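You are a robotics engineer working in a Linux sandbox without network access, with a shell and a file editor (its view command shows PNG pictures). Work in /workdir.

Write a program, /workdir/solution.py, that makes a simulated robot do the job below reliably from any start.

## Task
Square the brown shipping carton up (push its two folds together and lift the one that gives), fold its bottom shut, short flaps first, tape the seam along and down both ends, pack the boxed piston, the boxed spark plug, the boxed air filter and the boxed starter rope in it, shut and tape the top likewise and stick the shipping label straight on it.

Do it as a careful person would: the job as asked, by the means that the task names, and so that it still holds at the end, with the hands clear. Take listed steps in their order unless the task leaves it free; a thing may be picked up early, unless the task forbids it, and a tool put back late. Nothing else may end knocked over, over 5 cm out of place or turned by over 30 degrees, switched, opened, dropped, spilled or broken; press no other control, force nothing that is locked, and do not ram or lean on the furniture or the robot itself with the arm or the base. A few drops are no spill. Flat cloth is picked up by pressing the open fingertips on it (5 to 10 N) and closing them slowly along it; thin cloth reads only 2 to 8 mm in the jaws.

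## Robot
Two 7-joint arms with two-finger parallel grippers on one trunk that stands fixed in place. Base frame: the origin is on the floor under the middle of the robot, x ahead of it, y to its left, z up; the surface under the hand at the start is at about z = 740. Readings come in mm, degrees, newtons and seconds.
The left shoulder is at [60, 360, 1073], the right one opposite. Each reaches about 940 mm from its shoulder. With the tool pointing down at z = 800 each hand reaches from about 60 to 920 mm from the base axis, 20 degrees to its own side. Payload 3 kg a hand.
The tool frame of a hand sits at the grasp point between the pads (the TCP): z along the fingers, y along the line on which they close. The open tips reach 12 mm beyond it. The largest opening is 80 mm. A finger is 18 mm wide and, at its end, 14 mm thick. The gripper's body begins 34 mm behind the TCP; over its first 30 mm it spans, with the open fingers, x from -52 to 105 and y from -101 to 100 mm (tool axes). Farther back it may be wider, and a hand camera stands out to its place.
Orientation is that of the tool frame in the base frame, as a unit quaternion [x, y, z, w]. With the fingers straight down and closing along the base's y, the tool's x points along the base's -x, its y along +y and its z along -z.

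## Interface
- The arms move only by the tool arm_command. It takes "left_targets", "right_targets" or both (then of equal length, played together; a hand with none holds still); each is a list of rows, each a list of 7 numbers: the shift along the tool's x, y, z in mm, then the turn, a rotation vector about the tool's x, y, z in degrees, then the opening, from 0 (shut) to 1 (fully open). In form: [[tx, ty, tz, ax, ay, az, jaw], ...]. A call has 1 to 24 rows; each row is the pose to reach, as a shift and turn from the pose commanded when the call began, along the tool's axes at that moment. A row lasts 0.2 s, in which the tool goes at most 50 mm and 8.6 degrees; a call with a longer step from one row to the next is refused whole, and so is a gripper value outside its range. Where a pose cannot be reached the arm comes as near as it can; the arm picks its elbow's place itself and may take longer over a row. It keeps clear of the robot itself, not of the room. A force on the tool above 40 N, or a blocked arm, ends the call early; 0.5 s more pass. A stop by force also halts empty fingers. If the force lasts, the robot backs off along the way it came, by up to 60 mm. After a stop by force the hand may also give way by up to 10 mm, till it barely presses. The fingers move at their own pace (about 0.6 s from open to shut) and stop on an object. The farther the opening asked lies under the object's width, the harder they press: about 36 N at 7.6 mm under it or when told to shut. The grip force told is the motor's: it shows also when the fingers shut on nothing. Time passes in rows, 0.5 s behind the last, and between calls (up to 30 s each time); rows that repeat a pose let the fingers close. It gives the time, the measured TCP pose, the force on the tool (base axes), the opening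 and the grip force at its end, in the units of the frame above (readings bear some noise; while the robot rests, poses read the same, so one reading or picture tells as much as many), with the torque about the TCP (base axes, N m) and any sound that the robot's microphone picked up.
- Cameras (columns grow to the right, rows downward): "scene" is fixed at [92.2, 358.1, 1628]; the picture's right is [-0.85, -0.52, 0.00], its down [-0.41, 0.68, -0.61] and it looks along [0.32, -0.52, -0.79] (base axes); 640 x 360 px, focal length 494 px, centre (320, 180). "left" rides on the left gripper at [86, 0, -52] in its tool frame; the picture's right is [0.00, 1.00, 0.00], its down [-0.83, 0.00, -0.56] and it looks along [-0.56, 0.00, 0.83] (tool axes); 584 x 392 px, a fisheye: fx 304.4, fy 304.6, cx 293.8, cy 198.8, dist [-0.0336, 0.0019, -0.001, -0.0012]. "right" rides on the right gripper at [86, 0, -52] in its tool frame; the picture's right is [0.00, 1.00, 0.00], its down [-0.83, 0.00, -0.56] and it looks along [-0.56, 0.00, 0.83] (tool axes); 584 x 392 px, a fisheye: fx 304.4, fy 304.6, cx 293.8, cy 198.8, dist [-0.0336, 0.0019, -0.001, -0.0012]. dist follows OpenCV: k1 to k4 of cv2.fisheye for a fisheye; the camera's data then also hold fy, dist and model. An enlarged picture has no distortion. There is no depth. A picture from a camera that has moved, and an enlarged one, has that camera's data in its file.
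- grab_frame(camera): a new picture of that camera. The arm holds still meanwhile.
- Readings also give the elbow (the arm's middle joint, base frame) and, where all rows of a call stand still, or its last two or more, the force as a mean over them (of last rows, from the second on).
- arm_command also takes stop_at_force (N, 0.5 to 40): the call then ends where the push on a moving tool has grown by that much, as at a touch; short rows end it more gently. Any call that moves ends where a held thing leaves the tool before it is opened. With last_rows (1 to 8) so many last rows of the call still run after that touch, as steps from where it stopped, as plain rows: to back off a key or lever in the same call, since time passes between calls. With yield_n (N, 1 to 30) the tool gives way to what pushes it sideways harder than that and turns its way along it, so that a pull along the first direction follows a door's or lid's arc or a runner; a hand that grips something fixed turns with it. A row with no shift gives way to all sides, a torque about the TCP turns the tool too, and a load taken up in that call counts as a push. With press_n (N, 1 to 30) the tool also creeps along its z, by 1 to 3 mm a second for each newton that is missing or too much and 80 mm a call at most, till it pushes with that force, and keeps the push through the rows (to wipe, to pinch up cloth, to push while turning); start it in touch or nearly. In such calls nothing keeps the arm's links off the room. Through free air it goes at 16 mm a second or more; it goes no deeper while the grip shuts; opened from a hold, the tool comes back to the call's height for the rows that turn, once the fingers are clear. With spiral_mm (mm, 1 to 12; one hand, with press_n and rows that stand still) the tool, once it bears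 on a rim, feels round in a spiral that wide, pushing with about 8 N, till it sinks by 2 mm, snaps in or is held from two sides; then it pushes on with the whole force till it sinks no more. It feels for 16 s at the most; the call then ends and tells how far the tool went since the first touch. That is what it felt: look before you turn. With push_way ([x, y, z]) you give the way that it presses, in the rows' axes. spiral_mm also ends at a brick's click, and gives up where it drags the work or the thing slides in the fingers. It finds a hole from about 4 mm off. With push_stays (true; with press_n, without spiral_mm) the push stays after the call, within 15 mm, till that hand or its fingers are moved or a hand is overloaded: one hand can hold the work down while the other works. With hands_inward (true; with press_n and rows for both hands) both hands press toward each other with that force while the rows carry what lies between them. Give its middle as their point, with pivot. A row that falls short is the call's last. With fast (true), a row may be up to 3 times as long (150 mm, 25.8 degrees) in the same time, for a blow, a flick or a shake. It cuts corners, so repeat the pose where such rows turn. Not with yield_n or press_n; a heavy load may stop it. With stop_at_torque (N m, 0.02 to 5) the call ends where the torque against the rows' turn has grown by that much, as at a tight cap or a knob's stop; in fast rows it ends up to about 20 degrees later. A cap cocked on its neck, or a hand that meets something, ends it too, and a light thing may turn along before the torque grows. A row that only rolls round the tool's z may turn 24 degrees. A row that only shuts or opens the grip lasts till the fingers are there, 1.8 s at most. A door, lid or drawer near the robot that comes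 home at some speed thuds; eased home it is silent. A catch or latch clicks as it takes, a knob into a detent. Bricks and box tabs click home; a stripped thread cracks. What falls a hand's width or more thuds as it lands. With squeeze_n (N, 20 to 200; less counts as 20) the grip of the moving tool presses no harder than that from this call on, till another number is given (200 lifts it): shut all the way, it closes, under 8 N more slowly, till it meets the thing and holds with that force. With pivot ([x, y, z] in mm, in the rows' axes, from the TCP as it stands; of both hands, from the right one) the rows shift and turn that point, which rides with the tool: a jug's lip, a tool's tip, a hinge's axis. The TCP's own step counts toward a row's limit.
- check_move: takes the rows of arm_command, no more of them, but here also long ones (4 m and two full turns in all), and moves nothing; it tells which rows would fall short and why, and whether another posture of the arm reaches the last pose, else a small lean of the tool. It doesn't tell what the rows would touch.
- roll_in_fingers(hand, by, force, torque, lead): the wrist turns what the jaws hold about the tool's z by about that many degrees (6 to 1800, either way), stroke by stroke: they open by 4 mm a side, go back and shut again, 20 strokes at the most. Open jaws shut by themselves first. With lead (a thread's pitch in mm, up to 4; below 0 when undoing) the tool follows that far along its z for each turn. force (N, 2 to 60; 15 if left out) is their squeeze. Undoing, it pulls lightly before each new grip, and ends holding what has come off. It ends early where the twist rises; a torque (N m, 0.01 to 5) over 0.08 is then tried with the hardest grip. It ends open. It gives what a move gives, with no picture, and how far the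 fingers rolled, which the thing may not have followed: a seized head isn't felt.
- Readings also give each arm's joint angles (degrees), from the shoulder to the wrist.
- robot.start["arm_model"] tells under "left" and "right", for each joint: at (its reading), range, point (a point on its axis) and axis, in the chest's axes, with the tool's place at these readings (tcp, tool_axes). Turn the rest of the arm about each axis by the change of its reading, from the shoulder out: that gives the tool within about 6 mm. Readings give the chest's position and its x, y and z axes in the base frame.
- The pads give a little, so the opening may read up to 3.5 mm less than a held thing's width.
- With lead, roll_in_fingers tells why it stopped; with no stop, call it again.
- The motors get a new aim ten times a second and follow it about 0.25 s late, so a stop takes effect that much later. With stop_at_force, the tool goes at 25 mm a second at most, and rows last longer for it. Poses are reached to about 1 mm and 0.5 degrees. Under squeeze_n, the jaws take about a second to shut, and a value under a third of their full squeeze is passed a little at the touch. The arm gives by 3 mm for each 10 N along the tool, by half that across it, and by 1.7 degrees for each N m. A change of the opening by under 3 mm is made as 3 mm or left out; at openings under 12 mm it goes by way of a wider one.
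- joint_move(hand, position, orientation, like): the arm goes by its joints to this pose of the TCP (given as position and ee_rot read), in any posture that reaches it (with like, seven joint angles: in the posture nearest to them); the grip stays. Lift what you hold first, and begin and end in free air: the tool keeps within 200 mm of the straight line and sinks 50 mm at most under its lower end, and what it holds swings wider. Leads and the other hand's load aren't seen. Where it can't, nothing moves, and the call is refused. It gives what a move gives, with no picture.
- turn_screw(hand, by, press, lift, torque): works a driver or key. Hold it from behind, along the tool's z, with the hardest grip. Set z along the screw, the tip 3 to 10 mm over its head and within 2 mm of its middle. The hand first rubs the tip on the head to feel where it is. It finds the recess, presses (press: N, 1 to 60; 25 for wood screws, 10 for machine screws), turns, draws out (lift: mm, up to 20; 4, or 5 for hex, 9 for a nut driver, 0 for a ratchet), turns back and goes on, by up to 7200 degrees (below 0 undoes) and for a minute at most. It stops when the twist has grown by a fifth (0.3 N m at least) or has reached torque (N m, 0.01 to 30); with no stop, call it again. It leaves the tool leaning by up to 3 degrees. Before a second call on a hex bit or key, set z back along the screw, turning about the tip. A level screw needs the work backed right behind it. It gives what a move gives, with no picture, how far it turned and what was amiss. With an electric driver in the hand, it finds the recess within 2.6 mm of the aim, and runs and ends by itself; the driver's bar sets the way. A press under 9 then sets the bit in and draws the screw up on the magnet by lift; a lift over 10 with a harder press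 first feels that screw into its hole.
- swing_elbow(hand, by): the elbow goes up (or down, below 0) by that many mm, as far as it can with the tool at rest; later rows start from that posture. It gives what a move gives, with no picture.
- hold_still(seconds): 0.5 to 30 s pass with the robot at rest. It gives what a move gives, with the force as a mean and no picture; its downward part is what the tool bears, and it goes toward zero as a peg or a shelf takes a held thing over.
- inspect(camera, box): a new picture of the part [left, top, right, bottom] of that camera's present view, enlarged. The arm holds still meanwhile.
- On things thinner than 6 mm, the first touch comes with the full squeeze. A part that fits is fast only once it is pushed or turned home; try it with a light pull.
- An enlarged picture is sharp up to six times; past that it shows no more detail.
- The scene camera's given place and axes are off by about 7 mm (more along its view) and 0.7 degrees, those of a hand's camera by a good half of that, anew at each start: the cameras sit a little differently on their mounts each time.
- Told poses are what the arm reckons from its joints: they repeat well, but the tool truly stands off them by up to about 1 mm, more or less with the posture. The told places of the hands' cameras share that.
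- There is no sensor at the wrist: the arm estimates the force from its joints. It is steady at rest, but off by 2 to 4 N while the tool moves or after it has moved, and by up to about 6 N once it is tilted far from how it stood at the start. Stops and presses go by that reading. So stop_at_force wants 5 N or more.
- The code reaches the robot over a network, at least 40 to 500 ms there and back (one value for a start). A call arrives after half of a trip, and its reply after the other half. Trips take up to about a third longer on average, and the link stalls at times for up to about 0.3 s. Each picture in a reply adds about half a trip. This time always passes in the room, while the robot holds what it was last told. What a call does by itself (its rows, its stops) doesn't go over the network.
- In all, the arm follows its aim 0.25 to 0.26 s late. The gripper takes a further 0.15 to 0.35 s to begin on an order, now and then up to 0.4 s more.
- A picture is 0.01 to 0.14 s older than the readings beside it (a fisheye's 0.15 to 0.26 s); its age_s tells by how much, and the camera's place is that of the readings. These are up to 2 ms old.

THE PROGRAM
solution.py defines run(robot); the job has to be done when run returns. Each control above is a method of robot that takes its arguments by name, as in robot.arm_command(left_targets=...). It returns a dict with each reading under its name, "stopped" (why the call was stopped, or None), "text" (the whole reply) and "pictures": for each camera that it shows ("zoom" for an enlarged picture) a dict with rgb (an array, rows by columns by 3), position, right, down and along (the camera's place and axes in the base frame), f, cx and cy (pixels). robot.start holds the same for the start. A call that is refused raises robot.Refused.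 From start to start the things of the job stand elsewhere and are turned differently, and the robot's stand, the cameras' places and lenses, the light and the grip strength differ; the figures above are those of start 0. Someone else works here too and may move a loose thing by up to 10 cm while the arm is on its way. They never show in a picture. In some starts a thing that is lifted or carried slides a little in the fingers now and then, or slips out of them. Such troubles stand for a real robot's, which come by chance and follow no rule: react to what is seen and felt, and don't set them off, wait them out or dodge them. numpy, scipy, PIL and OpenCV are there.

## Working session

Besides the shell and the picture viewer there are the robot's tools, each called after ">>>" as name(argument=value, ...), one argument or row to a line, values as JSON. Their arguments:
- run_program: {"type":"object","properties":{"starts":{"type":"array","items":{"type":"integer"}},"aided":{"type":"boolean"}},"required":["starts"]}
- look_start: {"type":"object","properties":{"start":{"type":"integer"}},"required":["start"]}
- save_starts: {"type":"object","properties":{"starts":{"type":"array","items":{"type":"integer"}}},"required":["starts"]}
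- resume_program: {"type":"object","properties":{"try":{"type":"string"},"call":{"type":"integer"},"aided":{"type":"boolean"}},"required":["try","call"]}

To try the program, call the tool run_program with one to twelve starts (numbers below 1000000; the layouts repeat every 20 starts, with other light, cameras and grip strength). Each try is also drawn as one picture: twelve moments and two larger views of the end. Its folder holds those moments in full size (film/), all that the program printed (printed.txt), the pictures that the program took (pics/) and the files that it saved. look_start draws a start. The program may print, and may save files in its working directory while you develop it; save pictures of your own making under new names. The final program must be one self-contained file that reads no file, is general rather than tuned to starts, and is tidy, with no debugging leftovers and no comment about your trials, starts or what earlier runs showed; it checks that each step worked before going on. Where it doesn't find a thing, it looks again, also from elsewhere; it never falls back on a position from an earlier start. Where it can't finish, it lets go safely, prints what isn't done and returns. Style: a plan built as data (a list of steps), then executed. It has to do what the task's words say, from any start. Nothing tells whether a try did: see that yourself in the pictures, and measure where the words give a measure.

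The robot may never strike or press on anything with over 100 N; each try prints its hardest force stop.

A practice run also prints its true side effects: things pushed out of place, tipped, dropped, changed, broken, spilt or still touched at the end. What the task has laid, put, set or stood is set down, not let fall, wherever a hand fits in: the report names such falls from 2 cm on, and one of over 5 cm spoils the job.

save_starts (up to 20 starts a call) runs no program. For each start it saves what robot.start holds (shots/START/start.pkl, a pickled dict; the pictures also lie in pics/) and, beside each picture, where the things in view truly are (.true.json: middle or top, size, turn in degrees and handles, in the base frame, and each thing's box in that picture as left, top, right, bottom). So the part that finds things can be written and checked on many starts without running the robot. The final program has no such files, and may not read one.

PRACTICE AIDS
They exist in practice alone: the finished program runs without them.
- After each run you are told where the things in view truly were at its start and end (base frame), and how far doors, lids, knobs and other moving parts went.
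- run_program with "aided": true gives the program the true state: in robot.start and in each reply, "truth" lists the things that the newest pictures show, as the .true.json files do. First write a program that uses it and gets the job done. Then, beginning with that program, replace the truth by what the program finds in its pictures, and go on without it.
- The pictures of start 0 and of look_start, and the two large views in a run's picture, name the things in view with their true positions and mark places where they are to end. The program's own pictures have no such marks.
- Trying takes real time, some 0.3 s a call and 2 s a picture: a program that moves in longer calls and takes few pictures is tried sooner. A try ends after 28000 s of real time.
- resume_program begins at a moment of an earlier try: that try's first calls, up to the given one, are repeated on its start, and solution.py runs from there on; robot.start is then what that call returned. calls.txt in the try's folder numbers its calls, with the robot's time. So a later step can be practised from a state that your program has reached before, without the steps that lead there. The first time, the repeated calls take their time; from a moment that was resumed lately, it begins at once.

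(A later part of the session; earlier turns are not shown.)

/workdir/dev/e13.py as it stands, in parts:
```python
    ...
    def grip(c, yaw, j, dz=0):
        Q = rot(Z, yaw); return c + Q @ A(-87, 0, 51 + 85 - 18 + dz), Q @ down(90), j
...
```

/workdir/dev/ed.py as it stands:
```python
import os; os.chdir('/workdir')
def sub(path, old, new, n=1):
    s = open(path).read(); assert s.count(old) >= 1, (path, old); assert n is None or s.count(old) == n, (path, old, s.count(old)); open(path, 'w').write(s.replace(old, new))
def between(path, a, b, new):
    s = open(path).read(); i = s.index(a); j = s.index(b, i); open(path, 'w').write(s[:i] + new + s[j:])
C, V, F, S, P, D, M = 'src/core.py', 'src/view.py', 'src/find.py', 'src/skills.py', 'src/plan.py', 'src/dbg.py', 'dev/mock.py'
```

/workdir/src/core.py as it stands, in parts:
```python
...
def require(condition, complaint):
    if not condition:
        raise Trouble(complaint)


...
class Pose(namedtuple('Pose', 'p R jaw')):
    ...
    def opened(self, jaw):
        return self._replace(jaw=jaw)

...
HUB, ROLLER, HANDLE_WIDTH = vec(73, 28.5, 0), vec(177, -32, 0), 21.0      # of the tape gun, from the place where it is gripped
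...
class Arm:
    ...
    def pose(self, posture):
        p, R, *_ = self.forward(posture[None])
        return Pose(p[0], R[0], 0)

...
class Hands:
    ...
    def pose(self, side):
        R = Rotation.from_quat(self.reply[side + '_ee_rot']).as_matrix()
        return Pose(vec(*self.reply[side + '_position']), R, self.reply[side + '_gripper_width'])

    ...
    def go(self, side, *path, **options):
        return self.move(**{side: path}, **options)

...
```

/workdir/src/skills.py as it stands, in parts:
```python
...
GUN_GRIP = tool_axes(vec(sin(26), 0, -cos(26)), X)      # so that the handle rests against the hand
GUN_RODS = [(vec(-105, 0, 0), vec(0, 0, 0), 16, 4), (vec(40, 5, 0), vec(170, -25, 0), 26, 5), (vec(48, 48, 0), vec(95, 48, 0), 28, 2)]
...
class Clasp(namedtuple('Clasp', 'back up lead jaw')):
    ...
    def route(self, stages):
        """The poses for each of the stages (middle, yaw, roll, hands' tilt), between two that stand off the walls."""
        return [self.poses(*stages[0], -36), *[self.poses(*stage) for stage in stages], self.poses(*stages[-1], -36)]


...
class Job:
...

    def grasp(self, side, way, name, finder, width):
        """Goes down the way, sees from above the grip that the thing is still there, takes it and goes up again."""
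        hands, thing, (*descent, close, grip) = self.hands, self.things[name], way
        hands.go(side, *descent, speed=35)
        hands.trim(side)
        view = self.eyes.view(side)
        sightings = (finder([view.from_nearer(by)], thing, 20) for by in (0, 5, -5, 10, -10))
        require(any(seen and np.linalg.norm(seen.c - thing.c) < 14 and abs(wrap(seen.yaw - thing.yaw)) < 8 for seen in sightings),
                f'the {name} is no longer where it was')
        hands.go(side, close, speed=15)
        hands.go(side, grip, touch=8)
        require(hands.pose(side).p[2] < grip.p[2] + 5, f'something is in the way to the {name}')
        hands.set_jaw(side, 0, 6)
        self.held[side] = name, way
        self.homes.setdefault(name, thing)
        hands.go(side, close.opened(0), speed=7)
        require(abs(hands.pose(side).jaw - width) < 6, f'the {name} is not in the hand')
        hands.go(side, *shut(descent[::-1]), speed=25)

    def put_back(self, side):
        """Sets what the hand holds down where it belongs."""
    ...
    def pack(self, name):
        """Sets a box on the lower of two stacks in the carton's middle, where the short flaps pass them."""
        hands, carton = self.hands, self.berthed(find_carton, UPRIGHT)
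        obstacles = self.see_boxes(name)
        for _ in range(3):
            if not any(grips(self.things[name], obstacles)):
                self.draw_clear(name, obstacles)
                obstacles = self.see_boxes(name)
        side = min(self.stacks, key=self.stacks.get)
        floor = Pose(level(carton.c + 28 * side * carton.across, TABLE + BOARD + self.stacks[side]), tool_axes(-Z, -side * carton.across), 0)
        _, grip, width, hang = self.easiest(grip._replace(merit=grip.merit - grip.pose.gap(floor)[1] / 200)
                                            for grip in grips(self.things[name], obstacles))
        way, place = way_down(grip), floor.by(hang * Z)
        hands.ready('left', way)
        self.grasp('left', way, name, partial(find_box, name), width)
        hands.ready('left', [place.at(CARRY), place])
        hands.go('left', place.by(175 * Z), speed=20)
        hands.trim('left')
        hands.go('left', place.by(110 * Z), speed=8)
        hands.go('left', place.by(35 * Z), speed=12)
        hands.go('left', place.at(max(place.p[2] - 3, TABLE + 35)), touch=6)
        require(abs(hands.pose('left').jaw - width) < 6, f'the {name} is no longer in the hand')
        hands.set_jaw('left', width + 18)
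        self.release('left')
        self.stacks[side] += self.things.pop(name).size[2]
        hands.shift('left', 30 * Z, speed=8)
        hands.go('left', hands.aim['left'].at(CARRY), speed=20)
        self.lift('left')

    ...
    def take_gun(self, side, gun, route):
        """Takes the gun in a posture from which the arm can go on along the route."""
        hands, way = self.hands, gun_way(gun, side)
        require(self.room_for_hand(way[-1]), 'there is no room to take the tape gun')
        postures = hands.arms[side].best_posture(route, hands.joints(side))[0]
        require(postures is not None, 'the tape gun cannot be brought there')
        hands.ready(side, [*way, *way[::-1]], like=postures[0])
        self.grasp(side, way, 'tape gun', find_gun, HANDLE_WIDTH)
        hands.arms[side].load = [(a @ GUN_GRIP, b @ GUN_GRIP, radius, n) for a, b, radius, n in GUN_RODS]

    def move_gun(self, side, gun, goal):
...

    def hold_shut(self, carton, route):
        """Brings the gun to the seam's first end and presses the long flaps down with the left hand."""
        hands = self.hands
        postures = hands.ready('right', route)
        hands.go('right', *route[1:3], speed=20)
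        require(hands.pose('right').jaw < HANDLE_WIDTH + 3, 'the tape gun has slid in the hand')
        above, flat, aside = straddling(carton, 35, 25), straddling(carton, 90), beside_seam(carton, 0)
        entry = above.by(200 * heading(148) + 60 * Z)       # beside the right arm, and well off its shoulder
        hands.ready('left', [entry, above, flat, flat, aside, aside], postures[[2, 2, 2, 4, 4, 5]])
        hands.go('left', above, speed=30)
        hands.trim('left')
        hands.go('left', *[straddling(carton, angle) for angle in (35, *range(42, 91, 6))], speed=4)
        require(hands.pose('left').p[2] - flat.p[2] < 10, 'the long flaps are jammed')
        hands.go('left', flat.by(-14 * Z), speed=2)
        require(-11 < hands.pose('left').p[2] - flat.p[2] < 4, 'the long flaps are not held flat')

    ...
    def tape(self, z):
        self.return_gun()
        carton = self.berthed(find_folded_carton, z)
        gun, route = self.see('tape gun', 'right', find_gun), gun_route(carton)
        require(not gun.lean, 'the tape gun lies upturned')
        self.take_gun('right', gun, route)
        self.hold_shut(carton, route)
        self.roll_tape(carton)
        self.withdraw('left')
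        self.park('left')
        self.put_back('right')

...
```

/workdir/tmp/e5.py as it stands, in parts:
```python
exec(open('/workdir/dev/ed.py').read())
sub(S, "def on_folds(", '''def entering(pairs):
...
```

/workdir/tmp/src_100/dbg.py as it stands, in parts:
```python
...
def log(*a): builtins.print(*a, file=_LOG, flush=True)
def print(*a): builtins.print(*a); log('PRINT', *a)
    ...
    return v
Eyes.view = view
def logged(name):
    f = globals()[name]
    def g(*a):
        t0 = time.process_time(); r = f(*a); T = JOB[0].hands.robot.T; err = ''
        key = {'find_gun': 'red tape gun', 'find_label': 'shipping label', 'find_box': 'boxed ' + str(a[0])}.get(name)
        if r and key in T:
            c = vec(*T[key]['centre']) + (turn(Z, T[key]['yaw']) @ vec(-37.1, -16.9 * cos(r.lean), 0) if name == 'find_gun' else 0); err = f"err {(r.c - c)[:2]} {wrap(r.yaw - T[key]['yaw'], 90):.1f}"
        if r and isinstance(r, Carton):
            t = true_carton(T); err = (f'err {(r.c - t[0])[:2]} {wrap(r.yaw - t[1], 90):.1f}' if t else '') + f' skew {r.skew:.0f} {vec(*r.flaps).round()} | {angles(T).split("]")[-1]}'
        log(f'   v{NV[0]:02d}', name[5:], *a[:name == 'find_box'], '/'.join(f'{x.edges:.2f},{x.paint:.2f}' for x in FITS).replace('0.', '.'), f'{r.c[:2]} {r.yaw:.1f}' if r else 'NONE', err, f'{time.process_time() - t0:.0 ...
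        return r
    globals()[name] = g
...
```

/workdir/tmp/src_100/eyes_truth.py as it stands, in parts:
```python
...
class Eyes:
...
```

```bash
cd /workdir; python3 - <<'E'
import glob,re,numpy as np
n=0
for f in sorted(glob.glob('runs/0[89]*/log.txt')+glob.glob('runs/1*/log.txt')):
    L=open(f).read().split('\n')
    for i,l in enumerate(L):
        m=re.search(r'gun in hand \(array\(\[(.*?)\]\), (\S+), (\d+)\) (\[|False)',l)
        if m and m[4]=='[':
            v=np.array([float(x) for x in m[1].split(',')]); n+=1
            if abs(v[0]-37)>6 or abs(v[1]-17)>5 or abs(v[2])>4:
                nxt=[x.strip()[:70] for x in L[i:i+60] if 'PRINT' in x or ' taped ' in x][:3]
                print(f[5:17],v,m[2],m[3],nxt)
print(n)
E
```

```text
089_start603 [ 36.5  17.1 -19.3] 152.0 91 ['PRINT Trying to tape the top: the tape does not take on the carton.', 'v45 taped 0.33', 'PRINT Trying to tape the top: the seam is not taped.']
096_start801 [121.  -39.6 -10.3] -128.0 90 ['PRINT Trying to tape the top: the tape does not take on the carton.', 'v46 taped 0.25', 'PRINT Trying to tape the top: the seam is not taped.']
102_start906 [ 34.5  16.8 -20.1] -160.0 90 ['PRINT Trying to tape the top: the tape does not take on the carton.', 'v47 taped 0.25', 'PRINT Trying to tape the top: the seam is not taped.']
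96
```

```bash
cd /workdir; grep -n "HUB\|ROLLER =" src/view.py src/find.py src/core.py | head; awk '/^def find_gun/,/^def find_box/' src/find.py | head -40; awk '/^class Eyes/,0' src/find.py; python3 tmp/mont.py tmp/a.png 4 .5 runs/102_start906/hold_shut*.png runs/102_start906/take_gun46.png runs/089_start603/hold_shut*.png runs/096_start801/hold_shut*.png runs/102_start914/hold_shut*.png
```

```text
src/view.py:245:    rims = [[level(HUB, TABLE + 55) + radius * heading(angle), radius * (heading(angle + 20) - heading(angle))]
src/find.py:57:    for lean, offset in ((0, HUB), (180, HUB + 22 * Y)):
src/core.py:151:HUB, ROLLER, HANDLE_WIDTH = vec(73, 28.5, 0), vec(177, -32, 0), 21.0      # of the tape gun, from the place where it is gripped
def find_gun(views, guess, reach):
    """The tape gun, lying on either side or standing on its edge."""
    hub = densest(views, around(guess, reach + 100), TABLE + 55, (hued(354, .2), 25), (hued(300, .3), 40))
    handle, red, options = grid((-107, 3, 12), (-4, 4, 2), (-16, -16, 1)), showing(views, hued(354, .2)), [guess]
    for lean, offset in ((0, HUB), (180, HUB + 22 * Y)):
        guns = [Thing(hub - turn(Z, yaw) @ (offset * (1, cos(lean), 1)), yaw, guess.size, lean) for yaw in range(-180, 180, 4)]
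        options.append(max(guns, key=lambda gun: red(gun.c + handle @ turn(Z, gun.yaw).T).mean()))
    fits = [(fit(views, partial(gun_shape, gun.lean), [*gun.c[:2], gun.yaw], [20, 20, 8]), gun) for gun in options]
    best, gun = max(fits, key=lambda found: found[0].edges)
    return Thing(vec(*best.values[:2], TABLE + 29), best.values[2], guess.size, gun.lean) if best.edges > .4 else find_standing_gun(views, guess, reach)


def find_box(name, views, guess, reach):
class Eyes:
    """Takes pictures with the hands' cameras."""

    def __init__(self, robot, hands):
        self.robot, self.hands = robot, hands
        self.mounts = {side: np.zeros(3) for side in SIDES}
        self.views = {}

    def view(self, side):
        """What the camera shows from where the hand is."""
        self.robot.hold_still(seconds=.5)
        picture = self.robot.grab_frame(camera=side)['pictures'][side]
        self.views[side] = View(picture, self.mounts[side], self.hands.pose(side).jaw)
        return self.views[side]

    def look(self, side, eye, target, down=X):
        self.hands.ready(side, [looking(eye, target, down)])
        return self.view(side)

    def scan(self, side):
        """Views of one hand's half of the table; the first two, turned against each other, show how the camera sits."""
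        k = 1 if side == 'left' else -1
        middle, wide, outer = vec(500, k * 280, TABLE), vec(560, k * 200, TABLE), vec(660, 170, TABLE) if k > 0 else vec(560, -490, TABLE)
        views = [self.look(side, level(middle, HIGH), middle, heading(yaw)) for yaw in (70, -70)]
        views += [self.look(side, level(wide - 120 * X, 1260), wide), self.look(side, level(outer - 80 * X, HIGH), outer)]
        self.mounts[side] = calibrate(views)
        self.hands.ready(side, [PARKED[side]])
        return [View(view.picture, self.mounts[side]) for view in views]

    def viewpoints(self, side, target, height):
        """Views of the target, one after the other: from above, then from elsewhere."""
        for offset in (vec(-50, 0, 0), vec(-90, 130, 0), vec(-90, -130, 0)):
            try:
                yield self.look(side, at_ease(side, target + offset, height), target)
            except Trouble as trouble:
                print(f'No view from there: {trouble}.')

    def find(self, name, side, finder, guess, reach=30, height=1220):
        """Looks for a thing where it is expected, then farther afield and from elsewhere."""
        views = []
        for view in self.viewpoints(side, guess.c, height):
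            views.append(view)
            thing = finder([view], guess, reach)
            if not thing or abs(thing.c - guess.c)[:2].max() > .9 * reach:
                thing = finder(views[-2:], guess, max(reach, 150)) or thing
            if thing:
                return thing
        raise Trouble(f'the {name} is not to be seen')
```

View /workdir/tmp/a.png

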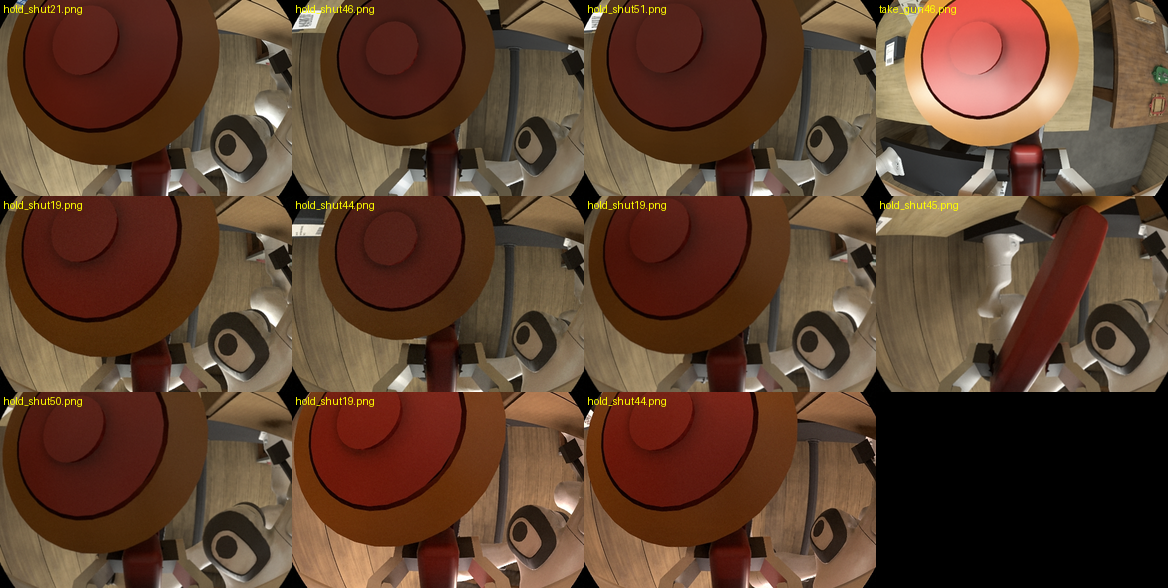

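```bash
cd /workdir; cat > tmp/q.py <<'E'
import glob,re,cv2,numpy as np
from PIL import Image
def mask(f):
    rgb=np.array(Image.open(f).convert('RGB'))
    h,s,_=np.moveaxis(cv2.cvtColor(cv2.GaussianBlur(rgb[:280],(0,0),2),cv2.COLOR_RGB2HSV),2,0)
    m=((h<8)|(h>165))&(s>50)
    return m
out=[]
for d in sorted(glob.glob('runs/0[89]*')+glob.glob('runs/1*')):
    for f in sorted(glob.glob(d+'/hold_shut*.png')):
        t=f.replace('hold_shut','take_gun')
        try: a,b=mask(t),mask(f)
        except Exception: continue
        out.append(((a&b).sum()/(a|b).sum(),f[5:],a.sum(),b.sum()))
out.sort()
for o in out[:14]: print(o)
print(np.percentile([o[0] for o in out],[10,50,90]),len(out), np.percentile([o[3] for o in out],[0,2,4,10,50,90,100]))
for d,x,y in (('102_start906','take_gun51','hold_shut46'),('089_start603','take_gun49','hold_shut44')):
    try: a,b=mask(f'runs/{d}/{x}.png'),mask(f'runs/{d}/{y}.png'); print((a&b).sum()/(a|b).sum())
    except Exception as e: print(e)
ims=[]
for o in out[:6]:
    f='runs/'+o[1]; t=f.replace('hold_shut','take_gun')
    ims.append(np.hstack([np.array(Image.open(t).convert('RGB'))[:280],np.array(Image.open(f).convert('RGB'))[:280],np.dstack([mask(t),mask(f),mask(f)*0]).astype(np.uint8)*255]))
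Image.fromarray(np.vstack(ims)).resize((876,840)).save('tmp/a.png')
E
python3 tmp/q.py; ls runs/089_start603/take*
```

```text
(np.float64(0.00026825285747609053), '096_start801/hold_shut45.png', np.int64(61198), np.int64(24565))
(np.float64(0.9473569434752268), '089_start600/hold_shut43.png', np.int64(45455), np.int64(43843))
(np.float64(0.9480151228733459), '089_start600/hold_shut19.png', np.int64(48025), np.int64(46781))
(np.float64(0.9541599570585078), '102_start901/hold_shut19.png', np.int64(46001), np.int64(45014))
(np.float64(0.955834798272457), '102_start901/hold_shut46.png', np.int64(45677), np.int64(44442))
(np.float64(0.959355917700595), '085_start500/hold_shut9.png', np.int64(50100), np.int64(50654))
(np.float64(0.9612555843851811), '102_start922/hold_shut19.png', np.int64(50282), np.int64(50250))
(np.float64(0.9615753518507644), '080_start500/hold_shut18.png', np.int64(50187), np.int64(50024))
(np.float64(0.9626561704460894), '080_start500/hold_shut14.png', np.int64(49861), np.int64(50364))
(np.float64(0.9640036068530208), '089_start613/hold_shut18.png', np.int64(54491), np.int64(54413))
(np.float64(0.9640790457819942), '083_start500/hold_shut3.png', np.int64(49995), np.int64(49792))
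(np.float64(0.9644113963059427), '085_start500/hold_shut3.png', np.int64(49382), np.int64(49422))
(np.float64(0.9655511242124732), '084_start500/hold_shut3.png', np.int64(50684), np.int64(51334))
(np.float64(0.9664121576976727), '102_start902/hold_shut29.png', np.int64(53107), np.int64(54031))
[0.96405641 0.97585234 0.98085737] 98 [24565.   44406.06 46568.96 50182.2  59074.   67461.3  76672.  ]
0.7253088692220472
[Errno 2] No such file or directory: 'runs/089_start603/take_gun49.png'
runs/089_start603/take_gun19.png
runs/089_start603/take_gun44.png
runs/089_start603/take_gun51.png
runs/089_start603/take_gun54.png
```

View /workdir/tmp/a.png

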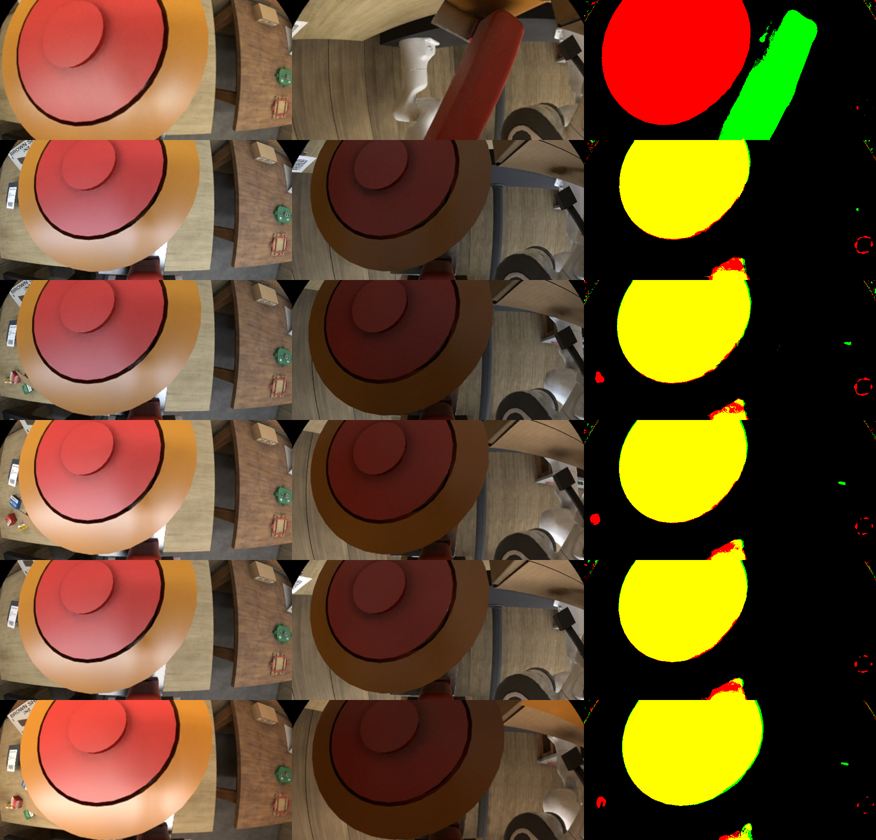

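```bash
cd /workdir; python3 - <<'E'
exec(open('/workdir/dev/ed.py').read())
sub(F, '''    def look(self, side, eye, target, down=X):''', '''    def reds(self, side):
        """Where the camera shows red ahead of the fingers."""
        rgb = self.robot.grab_frame(camera=side)['pictures'][side]['rgb']
        hue, saturation, _ = cv2.split(cv2.cvtColor(cv2.GaussianBlur(rgb[:280], (0, 0), 2), cv2.COLOR_RGB2HSV))
        return ((hue < 8) | (hue > 165)) & (saturation > 50)

    def look(self, side, eye, target, down=X):''')
sub(S, '''    def grasp(self, side, way, name, finder, width):
        """Goes down the way, sees from above the grip that the thing is still there, takes it and goes up again."""''', '''    def grasp(self, side, way, name, finder):
        """Goes down the way, sees from above the grip that the thing is still there, and shuts the fingers on it."""''')
sub(S, '''        self.homes.setdefault(name, thing)
        hands.go(side, close.opened(0), speed=7)
''', '''        self.homes.setdefault(name, thing)

    def pick_up(self, side, width):
        hands, (name, (*descent, close, _)) = self.hands, self.held[side]
        hands.go(side, close.opened(0), speed=7)
''')
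sub(S, '''        self.grasp('left', way, name, partial(find_box, name), width)
''', '''        self.grasp('left', way, name, partial(find_box, name))
        self.pick_up('left', width)
''')
sub(S, '''        """Takes the gun in a posture from which the arm can go on along the route."""''', '''        """Takes the gun in a posture from which the arm can go on along the route; returns where its red hub shows in the grip."""''')
sub(S, '''        self.grasp(side, way, 'tape gun', find_gun, HANDLE_WIDTH)
        hands.arms[side].load = [(a @ GUN_GRIP, b @ GUN_GRIP, radius, n) for a, b, radius, n in GUN_RODS]
''', '''        self.grasp(side, way, 'tape gun', find_gun)
        hub = self.eyes.reds(side)
        self.pick_up(side, HANDLE_WIDTH)
        hands.arms[side].load = [(a @ GUN_GRIP, b @ GUN_GRIP, radius, n) for a, b, radius, n in GUN_RODS]
        return hub
''')
sub(S, '''    def hold_shut(self, carton, route):''', '''    def hold_shut(self, carton, route, hub):''')
sub(S, '''        require(hands.pose('right').jaw < HANDLE_WIDTH + 3, 'the tape gun has slid in the hand')
''', '''        require((self.eyes.reds('right') & hub).sum() > .83 * hub.sum(), 'the tape gun has slid in the hand')
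''')
sub(S, '''        self.take_gun('right', gun, route)
        self.hold_shut(carton, route)
''', '''        hub = self.take_gun('right', gun, route)
        self.hold_shut(carton, route, hub)
''')
sub(M, '''Eyes.view = view
''', '''Eyes.view = view
Eyes.reds = lambda self, side: np.ones(3, bool)
''')
sub(D, '''def logged(name):''', '''_reds, REDS = Eyes.reds, []
def reds(self, side):
    r = _reds(self, side)
    if sys._getframe(1).f_code.co_name == 'hold_shut': log('   hub share', round((r & REDS[-1]).sum() / REDS[-1].sum(), 3), REDS[-1].sum(), r.sum())
    REDS.append(r); return r
Eyes.reds = reds
def logged(name):''')
E
awk '/^== 1 /,/^== 2 /' runs/102_start906/log.txt | cut -c1-220 | sed -n 25,34p; awk '/^== 1 /,/^== 2 /' runs/096_start806/log.txt | cut -c1-220 | grep -v back_off | sed -n 3,28p
```

```text
   v11 tube .36,1.00/.25,.98/.21,.76 [ 562.5 -154.2] 349.8  skew -88 [] |  1s
  . #52 ready+24 | qr [-41,4,59,107,-4,71,-151]
   jm left [ 43.   2.   8. 108.  -0.  71.  41.] like [50.  2.  0.]
  . #54 ready+24 | ql [43,2,8,108,0,71,41]
  . #55 approach+5 | l z822 d[-0.  -0.1 -0.4] F[ 0.7  2.  -1. ] w36.4 | r z821 d[-0.1 -1.4 -1.3] F[ 0.2  1.8 -0.5] w35.6 | ql [49,36,2,106,-2,38,42] | qr [-18,47,38,99,-38,48,-131]
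  . #56 make_room+13 | l z793 d[ 0.2 -0.2  0.5] F[ 0.6  0.9 -1.3] w36.4 | r z792 d[-0.8 -1.3 -0.2] F[ 0.7  0.5 -1. ] w35.6 | ql [49,40,2,105,-2,36,42] | qr [-16,50,36,98,-40,46,-130]
  . #57 make_room+14 | l z769 d[-0.1 -0.4  0.6] F[ 0.4 -0.1  0.4] w36.4 | r z768 d[-1.  -1.5 -0.8] F[0.1 0.2 0. ] w35.6 | ql [49,43,2,104,-2,34,42] | qr [-15,53,35,97,-41,44,-130]
  . #58 make_room+15 | l z764 d[-0.2 -1.   6.5] F[-3.4  2.6 12.6] w36.4 | r z765 d[-0.6 -0.8  7.8] F[-3.9  0.  15.7] w35.6 | ql [49,43,2,104,-2,33,42] | qr [-15,53,34,97,-42,44,-130]
  . #60 make_room+17 | l z764 d[ 1.9 -2.1  6.6] F[ 1.1  0.4 10.8] w36.4 | r z766 d[ 3.4 -0.3  8.1] F[ 7.   2.8 13.3] w35.0 | ql [25,49,17,96,-21,38,-41] | qr [-17,30,20,134,-29,20,-58]
  . #61 make_room+18 | l z773 d[-0.2 -0.2  0.2] F[ 0.6  0.9 -0.2] w36.4 | r z772 d[-1.  -1.8  0.1] F[ 0.4  1.9 -0.6] w35.6 | ql [24,48,18,97,-21,39,-41] | qr [-18,28,21,135,-28,21,-59]
   v09 tube .36,1.00/.26,.98/.22,.75 [ 562.4 -153.3] 349.7  skew -88 [] |  1s
  . #31 ready+24 | qr [0,2,17,108,0,71,-154]
  . #32 ready+24 | ql [19,2,32,108,-1,71,41]
   > #33 left hand out of reach, approached as far as the arm can: row 3 (row 3: the arm would meet the other arm; short by 16.0 mm and 0.0 degrees)
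  . #33 approach+5 | l z1053 d[0. 0. 0.] F[-1.2  0.8  0.1] w35.9 | r z1038 d[0. 0. 0.] F[-0.8 -0.7  0.6] w35.8 | ql [95,11,-48,111,10,62,34] | qr [0,11,17,110,-4,60,-151]
   @ ['square_up', 'make_room', 'approach', 'both', 'move', 'move']
PRINT Trying to square the carton up: out of reach.
  . #36 withdraw+1 | r z1038 d[-0.1 -0.2 -0.1] F[-0.9 -0.5  0.4] w35.8 | ql [97,2,-46,108,2,70,40]
  . #39 withdraw+1 | qr [0,2,17,108,0,71,-153]
   jm left [-13. -35.  19. 142.  11.  72.  -1.] like [-14. -35.  20.]
  . #41 ready+24 | ql [-13,-35,19,142,11,72,-1]
  . #43 ready+24 | qr [-33,-28,8,138,4,70,-27]
  . #44 ready+24 | qr [-13,15,37,79,3,113,26]
   v10 tube .36,1.00/.26,.98/.21,.76 [ 562.6 -153.3] 349.5  skew -88 [] |  1s
   @ ['check_square', 'require']
PRINT Trying to square the carton up: the carton does not stay square.
  . #47 ready+24 | qr [-34,-28,9,138,4,70,-27]
  . #48 ready+24 | qr [-13,16,38,78,2,114,26]
   v11 tube .36,1.00/.26,.98/.21,.76 [ 562.4 -153.3] 349.9  skew -88 [] |  1s
  . #52 ready+24 | qr [-35,3,52,108,-2,70,-152]
   jm left [ 41.   2.   9. 108.  -0.  71.  41.] like [50.  2.  0.]
  . #54 ready+24 | ql [41,2,9,108,0,70,40]
  . #55 approach+5 | l z822 d[-0.1  0.2 -0.8] F[-1.  -0.1 -1.7] w36.5 | r z822 d[ 0.7  0.2 -0.4] F[-0.3  1.  -0.5] w36.4 | ql [43,36,8,106,-7,38,45] | qr [-14,45,34,99,-33,46,-134]
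  . #56 make_room+13 | l z793 d[-0.2 -0.4  0.2] F[-0.2  0.6 -0.8] w36.5 | r z792 d[ 0.7 -0.   0.1] F[ 0.4 -0.2  0.7] w36.4 | ql [44,40,7,105,-8,36,45] | qr [-13,48,32,98,-35,44,-133]
  . #57 make_room+14 | l z768 d[-0.2 -0.2 -0.4] F[-0.4  0.4 -0.4] w36.5 | r z769 d[ 1.2 -0.5  0.2] F[0.7 1.  0.4] w36.4 | ql [44,43,7,104,-8,34,45] | qr [-12,51,30,97,-36,42,-133]
  . #58 make_room+15 | l z764 d[ 0.  -0.7  6.7] F[-3.9  2.2 12.2] w36.6 | r z765 d[ 1.7 -0.   8. ] F[-2.8 -1.5 16.2] w36.4 | ql [44,43,6,104,-8,33,46] | qr [-11,52,30,97,-36,42,-133]
```

```bash
cd /workdir; dev/mall 200 > tmp/mall.txt; cut -c1-150 tmp/mall.txt; src/mk -f
```

```text
0 e280 t1022 c409 cpu30 [ 421. -218.]271>[30. 30.]271 L[82] berth[ 475. -200.] L[83]
1 e280 t1030 c413 cpu32 [ 385. -178.]280>[60.  0.]272 squup[l2 r8 a46 f197 l:starter rope20 j3] L[82] berth[ 475. -200.] L[83]
2 e230 t1022 c408 cpu36 [ 413. -197.]279>[60.  0.]272 L[89, 63] berth[ 452. -200.] L[89]
3 e330 t1048 c421 cpu29 [ 517. -138.]278>[-75. -15.]260 L[77] berth[ 498. -200.] DRAG air filter L[77]
4 e380 t1027 c410 cpu25 [ 579. -206.]263>[-45.  15.]254 L[83] berth[ 515. -190.] L[83]
5 e280 t1021 c410 cpu24 [ 390. -152.]270>[60.  0.]272 squup[l4 r5 a46 f136 l:piston4 j3] L[75] berth[ 475. -200.] L[75]
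6 e330 t1030 c412 cpu24 [ 561. -156.]350>[0. 0.]266 squup[l12 r9 a26 f2 l:feeder14 j3] L[83] berth[ 498. -200.] L[83]
7 e430 t1016 c407 cpu22 [ 630. -130.]270>[-15.   0.]270 berth[ 532. -180.]
8 e280 t1017 c409 cpu24 [ 471. -199.]262>[-15.   0.]272 L[82] berth[ 475. -200.] L[83]
9 e380 t1025 c411 cpu26 [ 561. -173.]241>[0. 0.]254 L[83] berth[ 515. -190.] L[83]
10 e330 t993 c398 cpu31 [ 476. -167.]258>[0. 0.]258 L[83] berth[ 498. -200.] L[83]
11 e330 t1021 c408 cpu31 [568. -65.]287>[-15. -15.]272 L[85] berth[ 498. -155.] L[85]
12 e380 t1028 c411 cpu32 [ 565. -184.]297>[0. 0.]278 L[83] berth[ 515. -190.] L[83]
13 e380 t1023 c409 cpu27 [ 580. -180.]270>[0. 0.]270 L[83] berth[ 515. -190.] DRAG spark plug L[83]
14 e380 t1024 c409 cpu24 [ 663. -184.]266>[-45.   0.]266 L[83] berth[ 515. -190.] L[83]
15 e380 t1028 c412 cpu24 [ 539. -165.]257>[45. 45.]257 L[78] berth[ 515. -190.] L[78]
16 e280 t1025 c411 cpu25 [ 422. -222.]265>[75. 30.]272 L[82] berth[ 475. -200.] L[83]
17 e380 t1028 c413 cpu24 [ 494. -177.]276>[0. 0.]260 L[83] berth[ 515. -190.] L[83]
18 e380 t1032 c411 cpu24 [ 565. -215.]282>[-45. -45.]254 L[83] berth[ 515. -190.] L[83]
19 e380 t1052 c419 cpu27 [ 600. -174.]253>[-15. -15.]272 L[83] berth[ 515. -190.] DRAG starter rope L[83]
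ok 1789 lines
```

>>> run_program(
  starts=[1002,1022,1000,1001,1003,1006,1007,1009,1010,1014,1017,1011],
)

```text
start 1002: the program ran to its end; ended at 1268 s after 536 calls; force stops 0; side effects: none; picture: runs/103_start1002/film.png
truly, at the start (base frame, mm): brown shipping carton middle [400.0, -113.0, 742.0], turned -81.0 degrees; boxed piston middle [337.0, 72.0, 768.0], turned -147.0 degrees; brown shipping carton inside top [356.0, -120.0, 828.0], turned -81.0 degrees; boxed spark plug middle [286.0, 224.0, 753.0], turned -74.0 degrees; boxed air filter middle [413.0, 319.0, 757.0], turned -176.0 degrees; boxed starter rope middle [450.0, 114.0, 755.0], turned 18.0 degrees; shipping label middle [567.0, 167.0, 815.0], turned -97.0 degrees; label feeder middle [593.0, 164.0, 777.0], turned -97.0 degrees; carton leaflet middle [759.0, -203.0, 873.0], turned -102.0 degrees; brown shipping carton back top flap middle [519.0, -266.0, 752.0], turned to 0.0 degrees (shut 90.0, open 0.0); brown shipping carton front top flap middle [492.0, -98.0, 742.0], turned to 0.0 degrees (shut 90.0, open 0.0); brown shipping carton left top flap middle [483.0, -64.0, 749.0], turned to 0.0 degrees (shut 90.0, open 0.0); brown shipping carton back wall middle [426.0, -280.0, 752.0], turned to 178.0 degrees (shut 90.0, open 0.0); brown shipping carton left wall middle [394.0, -78.0, 749.0], turned to 2.0 degrees (shut 90.0, open 0.0); brown shipping carton back bottom flap middle [334.0, -295.0, 752.0], turned to 0.0 degrees (shut 90.0, open 0.0); brown shipping carton front bottom flap middle [307.0, -127.0, 742.0], turned to 0.0 degrees (shut 90.0, open 0.0)
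truly, at the end (base frame, mm): brown shipping carton middle [527.0, -229.0, 792.0], turned -114.0 degrees; shipping label middle [408.0, -182.0, 845.0], turned 156.0 degrees; red tape gun middle [450.0, -509.0, 769.0], turned 2.0 degrees; brown shipping carton right top flap middle [413.0, -268.0, 838.0], turned to 91.2 degrees (shut 90.0, open 0.0); brown shipping carton right wall middle [397.0, -308.0, 792.0], turned to 87.8 degrees (shut 90.0, open 0.0); label feeder middle [593.0, 164.0, 777.0], turned -97.0 degrees; brown shipping carton front top flap middle [488.0, -212.0, 843.0], turned to 90.1 degrees (shut 90.0, open 0.0); brown shipping carton back top flap middle [406.0, -182.0, 843.0], turned to 90.3 degrees (shut 90.0, open 0.0)
truly, parts that move: brown shipping carton back top flap turns from 90 (shut) to 0 (open) degrees: 0 at the start, -2.7 to 90.3 on the way, 90.3 at the end; brown shipping carton front top flap turns from 90 (shut) to 0 (open) degrees: 0 at the start, -1.9 to 90.3 on the way, 90.1 at the end; brown shipping carton left top flap turns from 90 (shut) to 0 (open) degrees: 0 at the start, -0.6 to 153.9 on the way, 90.3 at the end; brown shipping carton back wall turns from 90 (shut) to 0 (open) degrees: 178 at the start, 45 to 178 on the way, 92.2 at the end; brown shipping carton left wall turns from 90 (shut) to 0 (open) degrees: 2 at the start, 2 to 135 on the way, 87.8 at the end; brown shipping carton back bottom flap turns from 90 (shut) to 0 (open) degrees: 0 at the start, -1.4 to 90.3 on the way, 90 at the end; brown shipping carton front bottom flap turns from 90 (shut) to 0 (open) degrees: 0 at the start, -2 to 90.3 on the way, 90 at the end; brown shipping carton right top flap turns from 90 (shut) to 0 (open) degrees: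 -0 at the start, -0 to 155.2 on the way, 91.2 at the end
The carton is packed, taped and labelled.

start 1022: the program ran to its end; ended at 1153 s after 571 calls; force stops 0; side effects: none; picture: runs/103_start1022/film.png
truly, at the start (base frame, mm): brown shipping carton middle [400.0, -113.0, 742.0], turned -81.0 degrees; boxed piston middle [337.0, 72.0, 768.0], turned -147.0 degrees; brown shipping carton inside top [356.0, -120.0, 828.0], turned -81.0 degrees; boxed spark plug middle [286.0, 224.0, 753.0], turned -74.0 degrees; boxed air filter middle [413.0, 319.0, 757.0], turned -176.0 degrees; boxed starter rope middle [450.0, 114.0, 755.0], turned 18.0 degrees; shipping label middle [567.0, 167.0, 815.0], turned -97.0 degrees; brown shipping carton back top flap middle [519.0, -266.0, 752.0], turned to 0.0 degrees (shut 90.0, open 0.0); brown shipping carton back wall middle [426.0, -280.0, 752.0], turned to 178.0 degrees (shut 90.0, open 0.0); brown shipping carton front top flap middle [492.0, -98.0, 742.0], turned to 0.0 degrees (shut 90.0, open 0.0); brown shipping carton left top flap middle [483.0, -64.0, 749.0], turned to 0.0 degrees (shut 90.0, open 0.0); brown shipping carton left wall middle [394.0, -78.0, 749.0], turned to 2.0 degrees (shut 90.0, open 0.0); brown shipping carton back bottom flap middle [334.0, -295.0, 752.0], turned to 0.0 degrees (shut 90.0, open 0.0); label feeder middle [593.0, 163.0, 777.0], turned -97.0 degrees; carton leaflet middle [759.0, -203.0, 873.0], turned -102.0 degrees; brown shipping carton front bottom flap middle [307.0, -127.0, 742.0], turned to 0.0 degrees (shut 90.0, open 0.0)
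truly, at the end (base frame, mm): brown shipping carton middle [526.0, -233.0, 792.0], turned -114.0 degrees; shipping label middle [407.0, -183.0, 845.0], turned 158.0 degrees; red tape gun middle [446.0, -507.0, 769.0], turned 1.0 degrees; brown shipping carton right top flap middle [412.0, -273.0, 839.0], turned to 89.9 degrees (shut 90.0, open 0.0); brown shipping carton right wall middle [396.0, -313.0, 792.0], turned to 87.8 degrees (shut 90.0, open 0.0); label feeder middle [593.0, 163.0, 777.0], turned -97.0 degrees; brown shipping carton front top flap middle [486.0, -216.0, 843.0], turned to 90.2 degrees (shut 90.0, open 0.0); brown shipping carton back top flap middle [404.0, -187.0, 843.0], turned to 90.2 degrees (shut 90.0, open 0.0)
truly, parts that move: brown shipping carton back top flap turns from 90 (shut) to 0 (open) degrees: 0 at the start, -2.5 to 90.3 on the way, 90.2 at the end; brown shipping carton back wall turns from 90 (shut) to 0 (open) degrees: 178 at the start, 45 to 178 on the way, 92.2 at the end; brown shipping carton front top flap turns from 90 (shut) to 0 (open) degrees: 0 at the start, -2.8 to 90.3 on the way, 90.2 at the end; brown shipping carton left top flap turns from 90 (shut) to 0 (open) degrees: 0 at the start, -0.3 to 154.2 on the way, 90 at the end; brown shipping carton left wall turns from 90 (shut) to 0 (open) degrees: 2 at the start, 2 to 135 on the way, 87.8 at the end; brown shipping carton back bottom flap turns from 90 (shut) to 0 (open) degrees: 0 at the start, -1.4 to 90.3 on the way, 90 at the end; brown shipping carton front bottom flap turns from 90 (shut) to 0 (open) degrees: 0 at the start, -1.7 to 90.3 on the way, 90 at the end; brown shipping carton right top flap turns from 90 (shut) to 0 (open) degrees: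 -0 at the start, -0 to 153.6 on the way, 89.9 at the end
Trying to pack the piston: stopped in row 9 (left hand): the held thing left the tool; the commanded pose is now the measured one.
Trying to pack the piston: the piston is not in the carton.
The carton is packed, taped and labelled.

start 1000: the program ran to its end; ended at 1305 s after 540 calls; force stops 0; side effects: none; picture: runs/103_start1000/film.png
truly, at the start (base frame, mm): brown shipping carton middle [420.0, -132.0, 742.0], turned -89.0 degrees; boxed piston middle [419.0, 200.0, 768.0], turned -29.0 degrees; brown shipping carton inside top [375.0, -134.0, 828.0], turned -89.0 degrees; boxed spark plug middle [392.0, 298.0, 753.0], turned 90.0 degrees; boxed air filter middle [530.0, 92.0, 757.0], turned 147.0 degrees; boxed starter rope middle [361.0, 101.0, 755.0], turned -157.0 degrees; shipping label middle [646.0, 185.0, 815.0], turned -99.0 degrees; brown shipping carton back top flap middle [518.0, -300.0, 752.0], turned to 0.0 degrees (shut 90.0, open 0.0); brown shipping carton front top flap middle [514.0, -130.0, 742.0], turned to 0.0 degrees (shut 90.0, open 0.0); brown shipping carton back wall middle [424.0, -302.0, 752.0], turned to 178.0 degrees (shut 90.0, open 0.0); brown shipping carton left top flap middle [509.0, -95.0, 749.0], turned to 0.0 degrees (shut 90.0, open 0.0); carton leaflet middle [779.0, -184.0, 873.0], turned -82.0 degrees; brown shipping carton left wall middle [419.0, -97.0, 749.0], turned to 2.0 degrees (shut 90.0, open 0.0); label feeder middle [672.0, 181.0, 777.0], turned -99.0 degrees; brown shipping carton back bottom flap middle [330.0, -305.0, 752.0], turned to 0.0 degrees (shut 90.0, open 0.0); brown shipping carton front bottom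 flap middle [326.0, -135.0, 742.0], turned to 0.0 degrees (shut 90.0, open 0.0)
truly, at the end (base frame, mm): brown shipping carton middle [553.0, -242.0, 792.0], turned -119.0 degrees; shipping label middle [436.0, -189.0, 845.0], turned 152.0 degrees; red tape gun middle [502.0, -514.0, 769.0], turned 1.0 degrees; brown shipping carton right top flap middle [436.0, -271.0, 837.0], turned to 92.3 degrees (shut 90.0, open 0.0); brown shipping carton right wall middle [416.0, -309.0, 792.0], turned to 87.8 degrees (shut 90.0, open 0.0); brown shipping carton front top flap middle [515.0, -221.0, 843.0], turned to 90.2 degrees (shut 90.0, open 0.0); brown shipping carton back top flap middle [435.0, -184.0, 843.0], turned to 90.3 degrees (shut 90.0, open 0.0); label feeder middle [672.0, 181.0, 777.0], turned -99.0 degrees
truly, parts that move: brown shipping carton back top flap turns from 90 (shut) to 0 (open) degrees: 0 at the start, -2.9 to 90.3 on the way, 90.3 at the end; brown shipping carton front top flap turns from 90 (shut) to 0 (open) degrees: 0 at the start, -2.2 to 90.3 on the way, 90.2 at the end; brown shipping carton back wall turns from 90 (shut) to 0 (open) degrees: 178 at the start, 45.1 to 178 on the way, 92.2 at the end; brown shipping carton left top flap turns from 90 (shut) to 0 (open) degrees: 0 at the start, -0.3 to 154.2 on the way, 90.9 at the end; brown shipping carton left wall turns from 90 (shut) to 0 (open) degrees: 2 at the start, 2 to 134.9 on the way, 87.8 at the end; brown shipping carton back bottom flap turns from 90 (shut) to 0 (open) degrees: 0 at the start, -1.5 to 90.3 on the way, 90 at the end; brown shipping carton front bottom flap turns from 90 (shut) to 0 (open) degrees: 0 at the start, -1.8 to 90.3 on the way, 90 at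 the end; brown shipping carton right bottom flap turns from 90 (shut) to 0 (open) degrees: -0 at the start, -0 to 156.7 on the way, 89.7 at the end
The carton is packed, taped and labelled.

start 1001: the program ran to its end; ended at 1103 s after 557 calls; force stops 0; side effects: none; picture: runs/103_start1001/film.png
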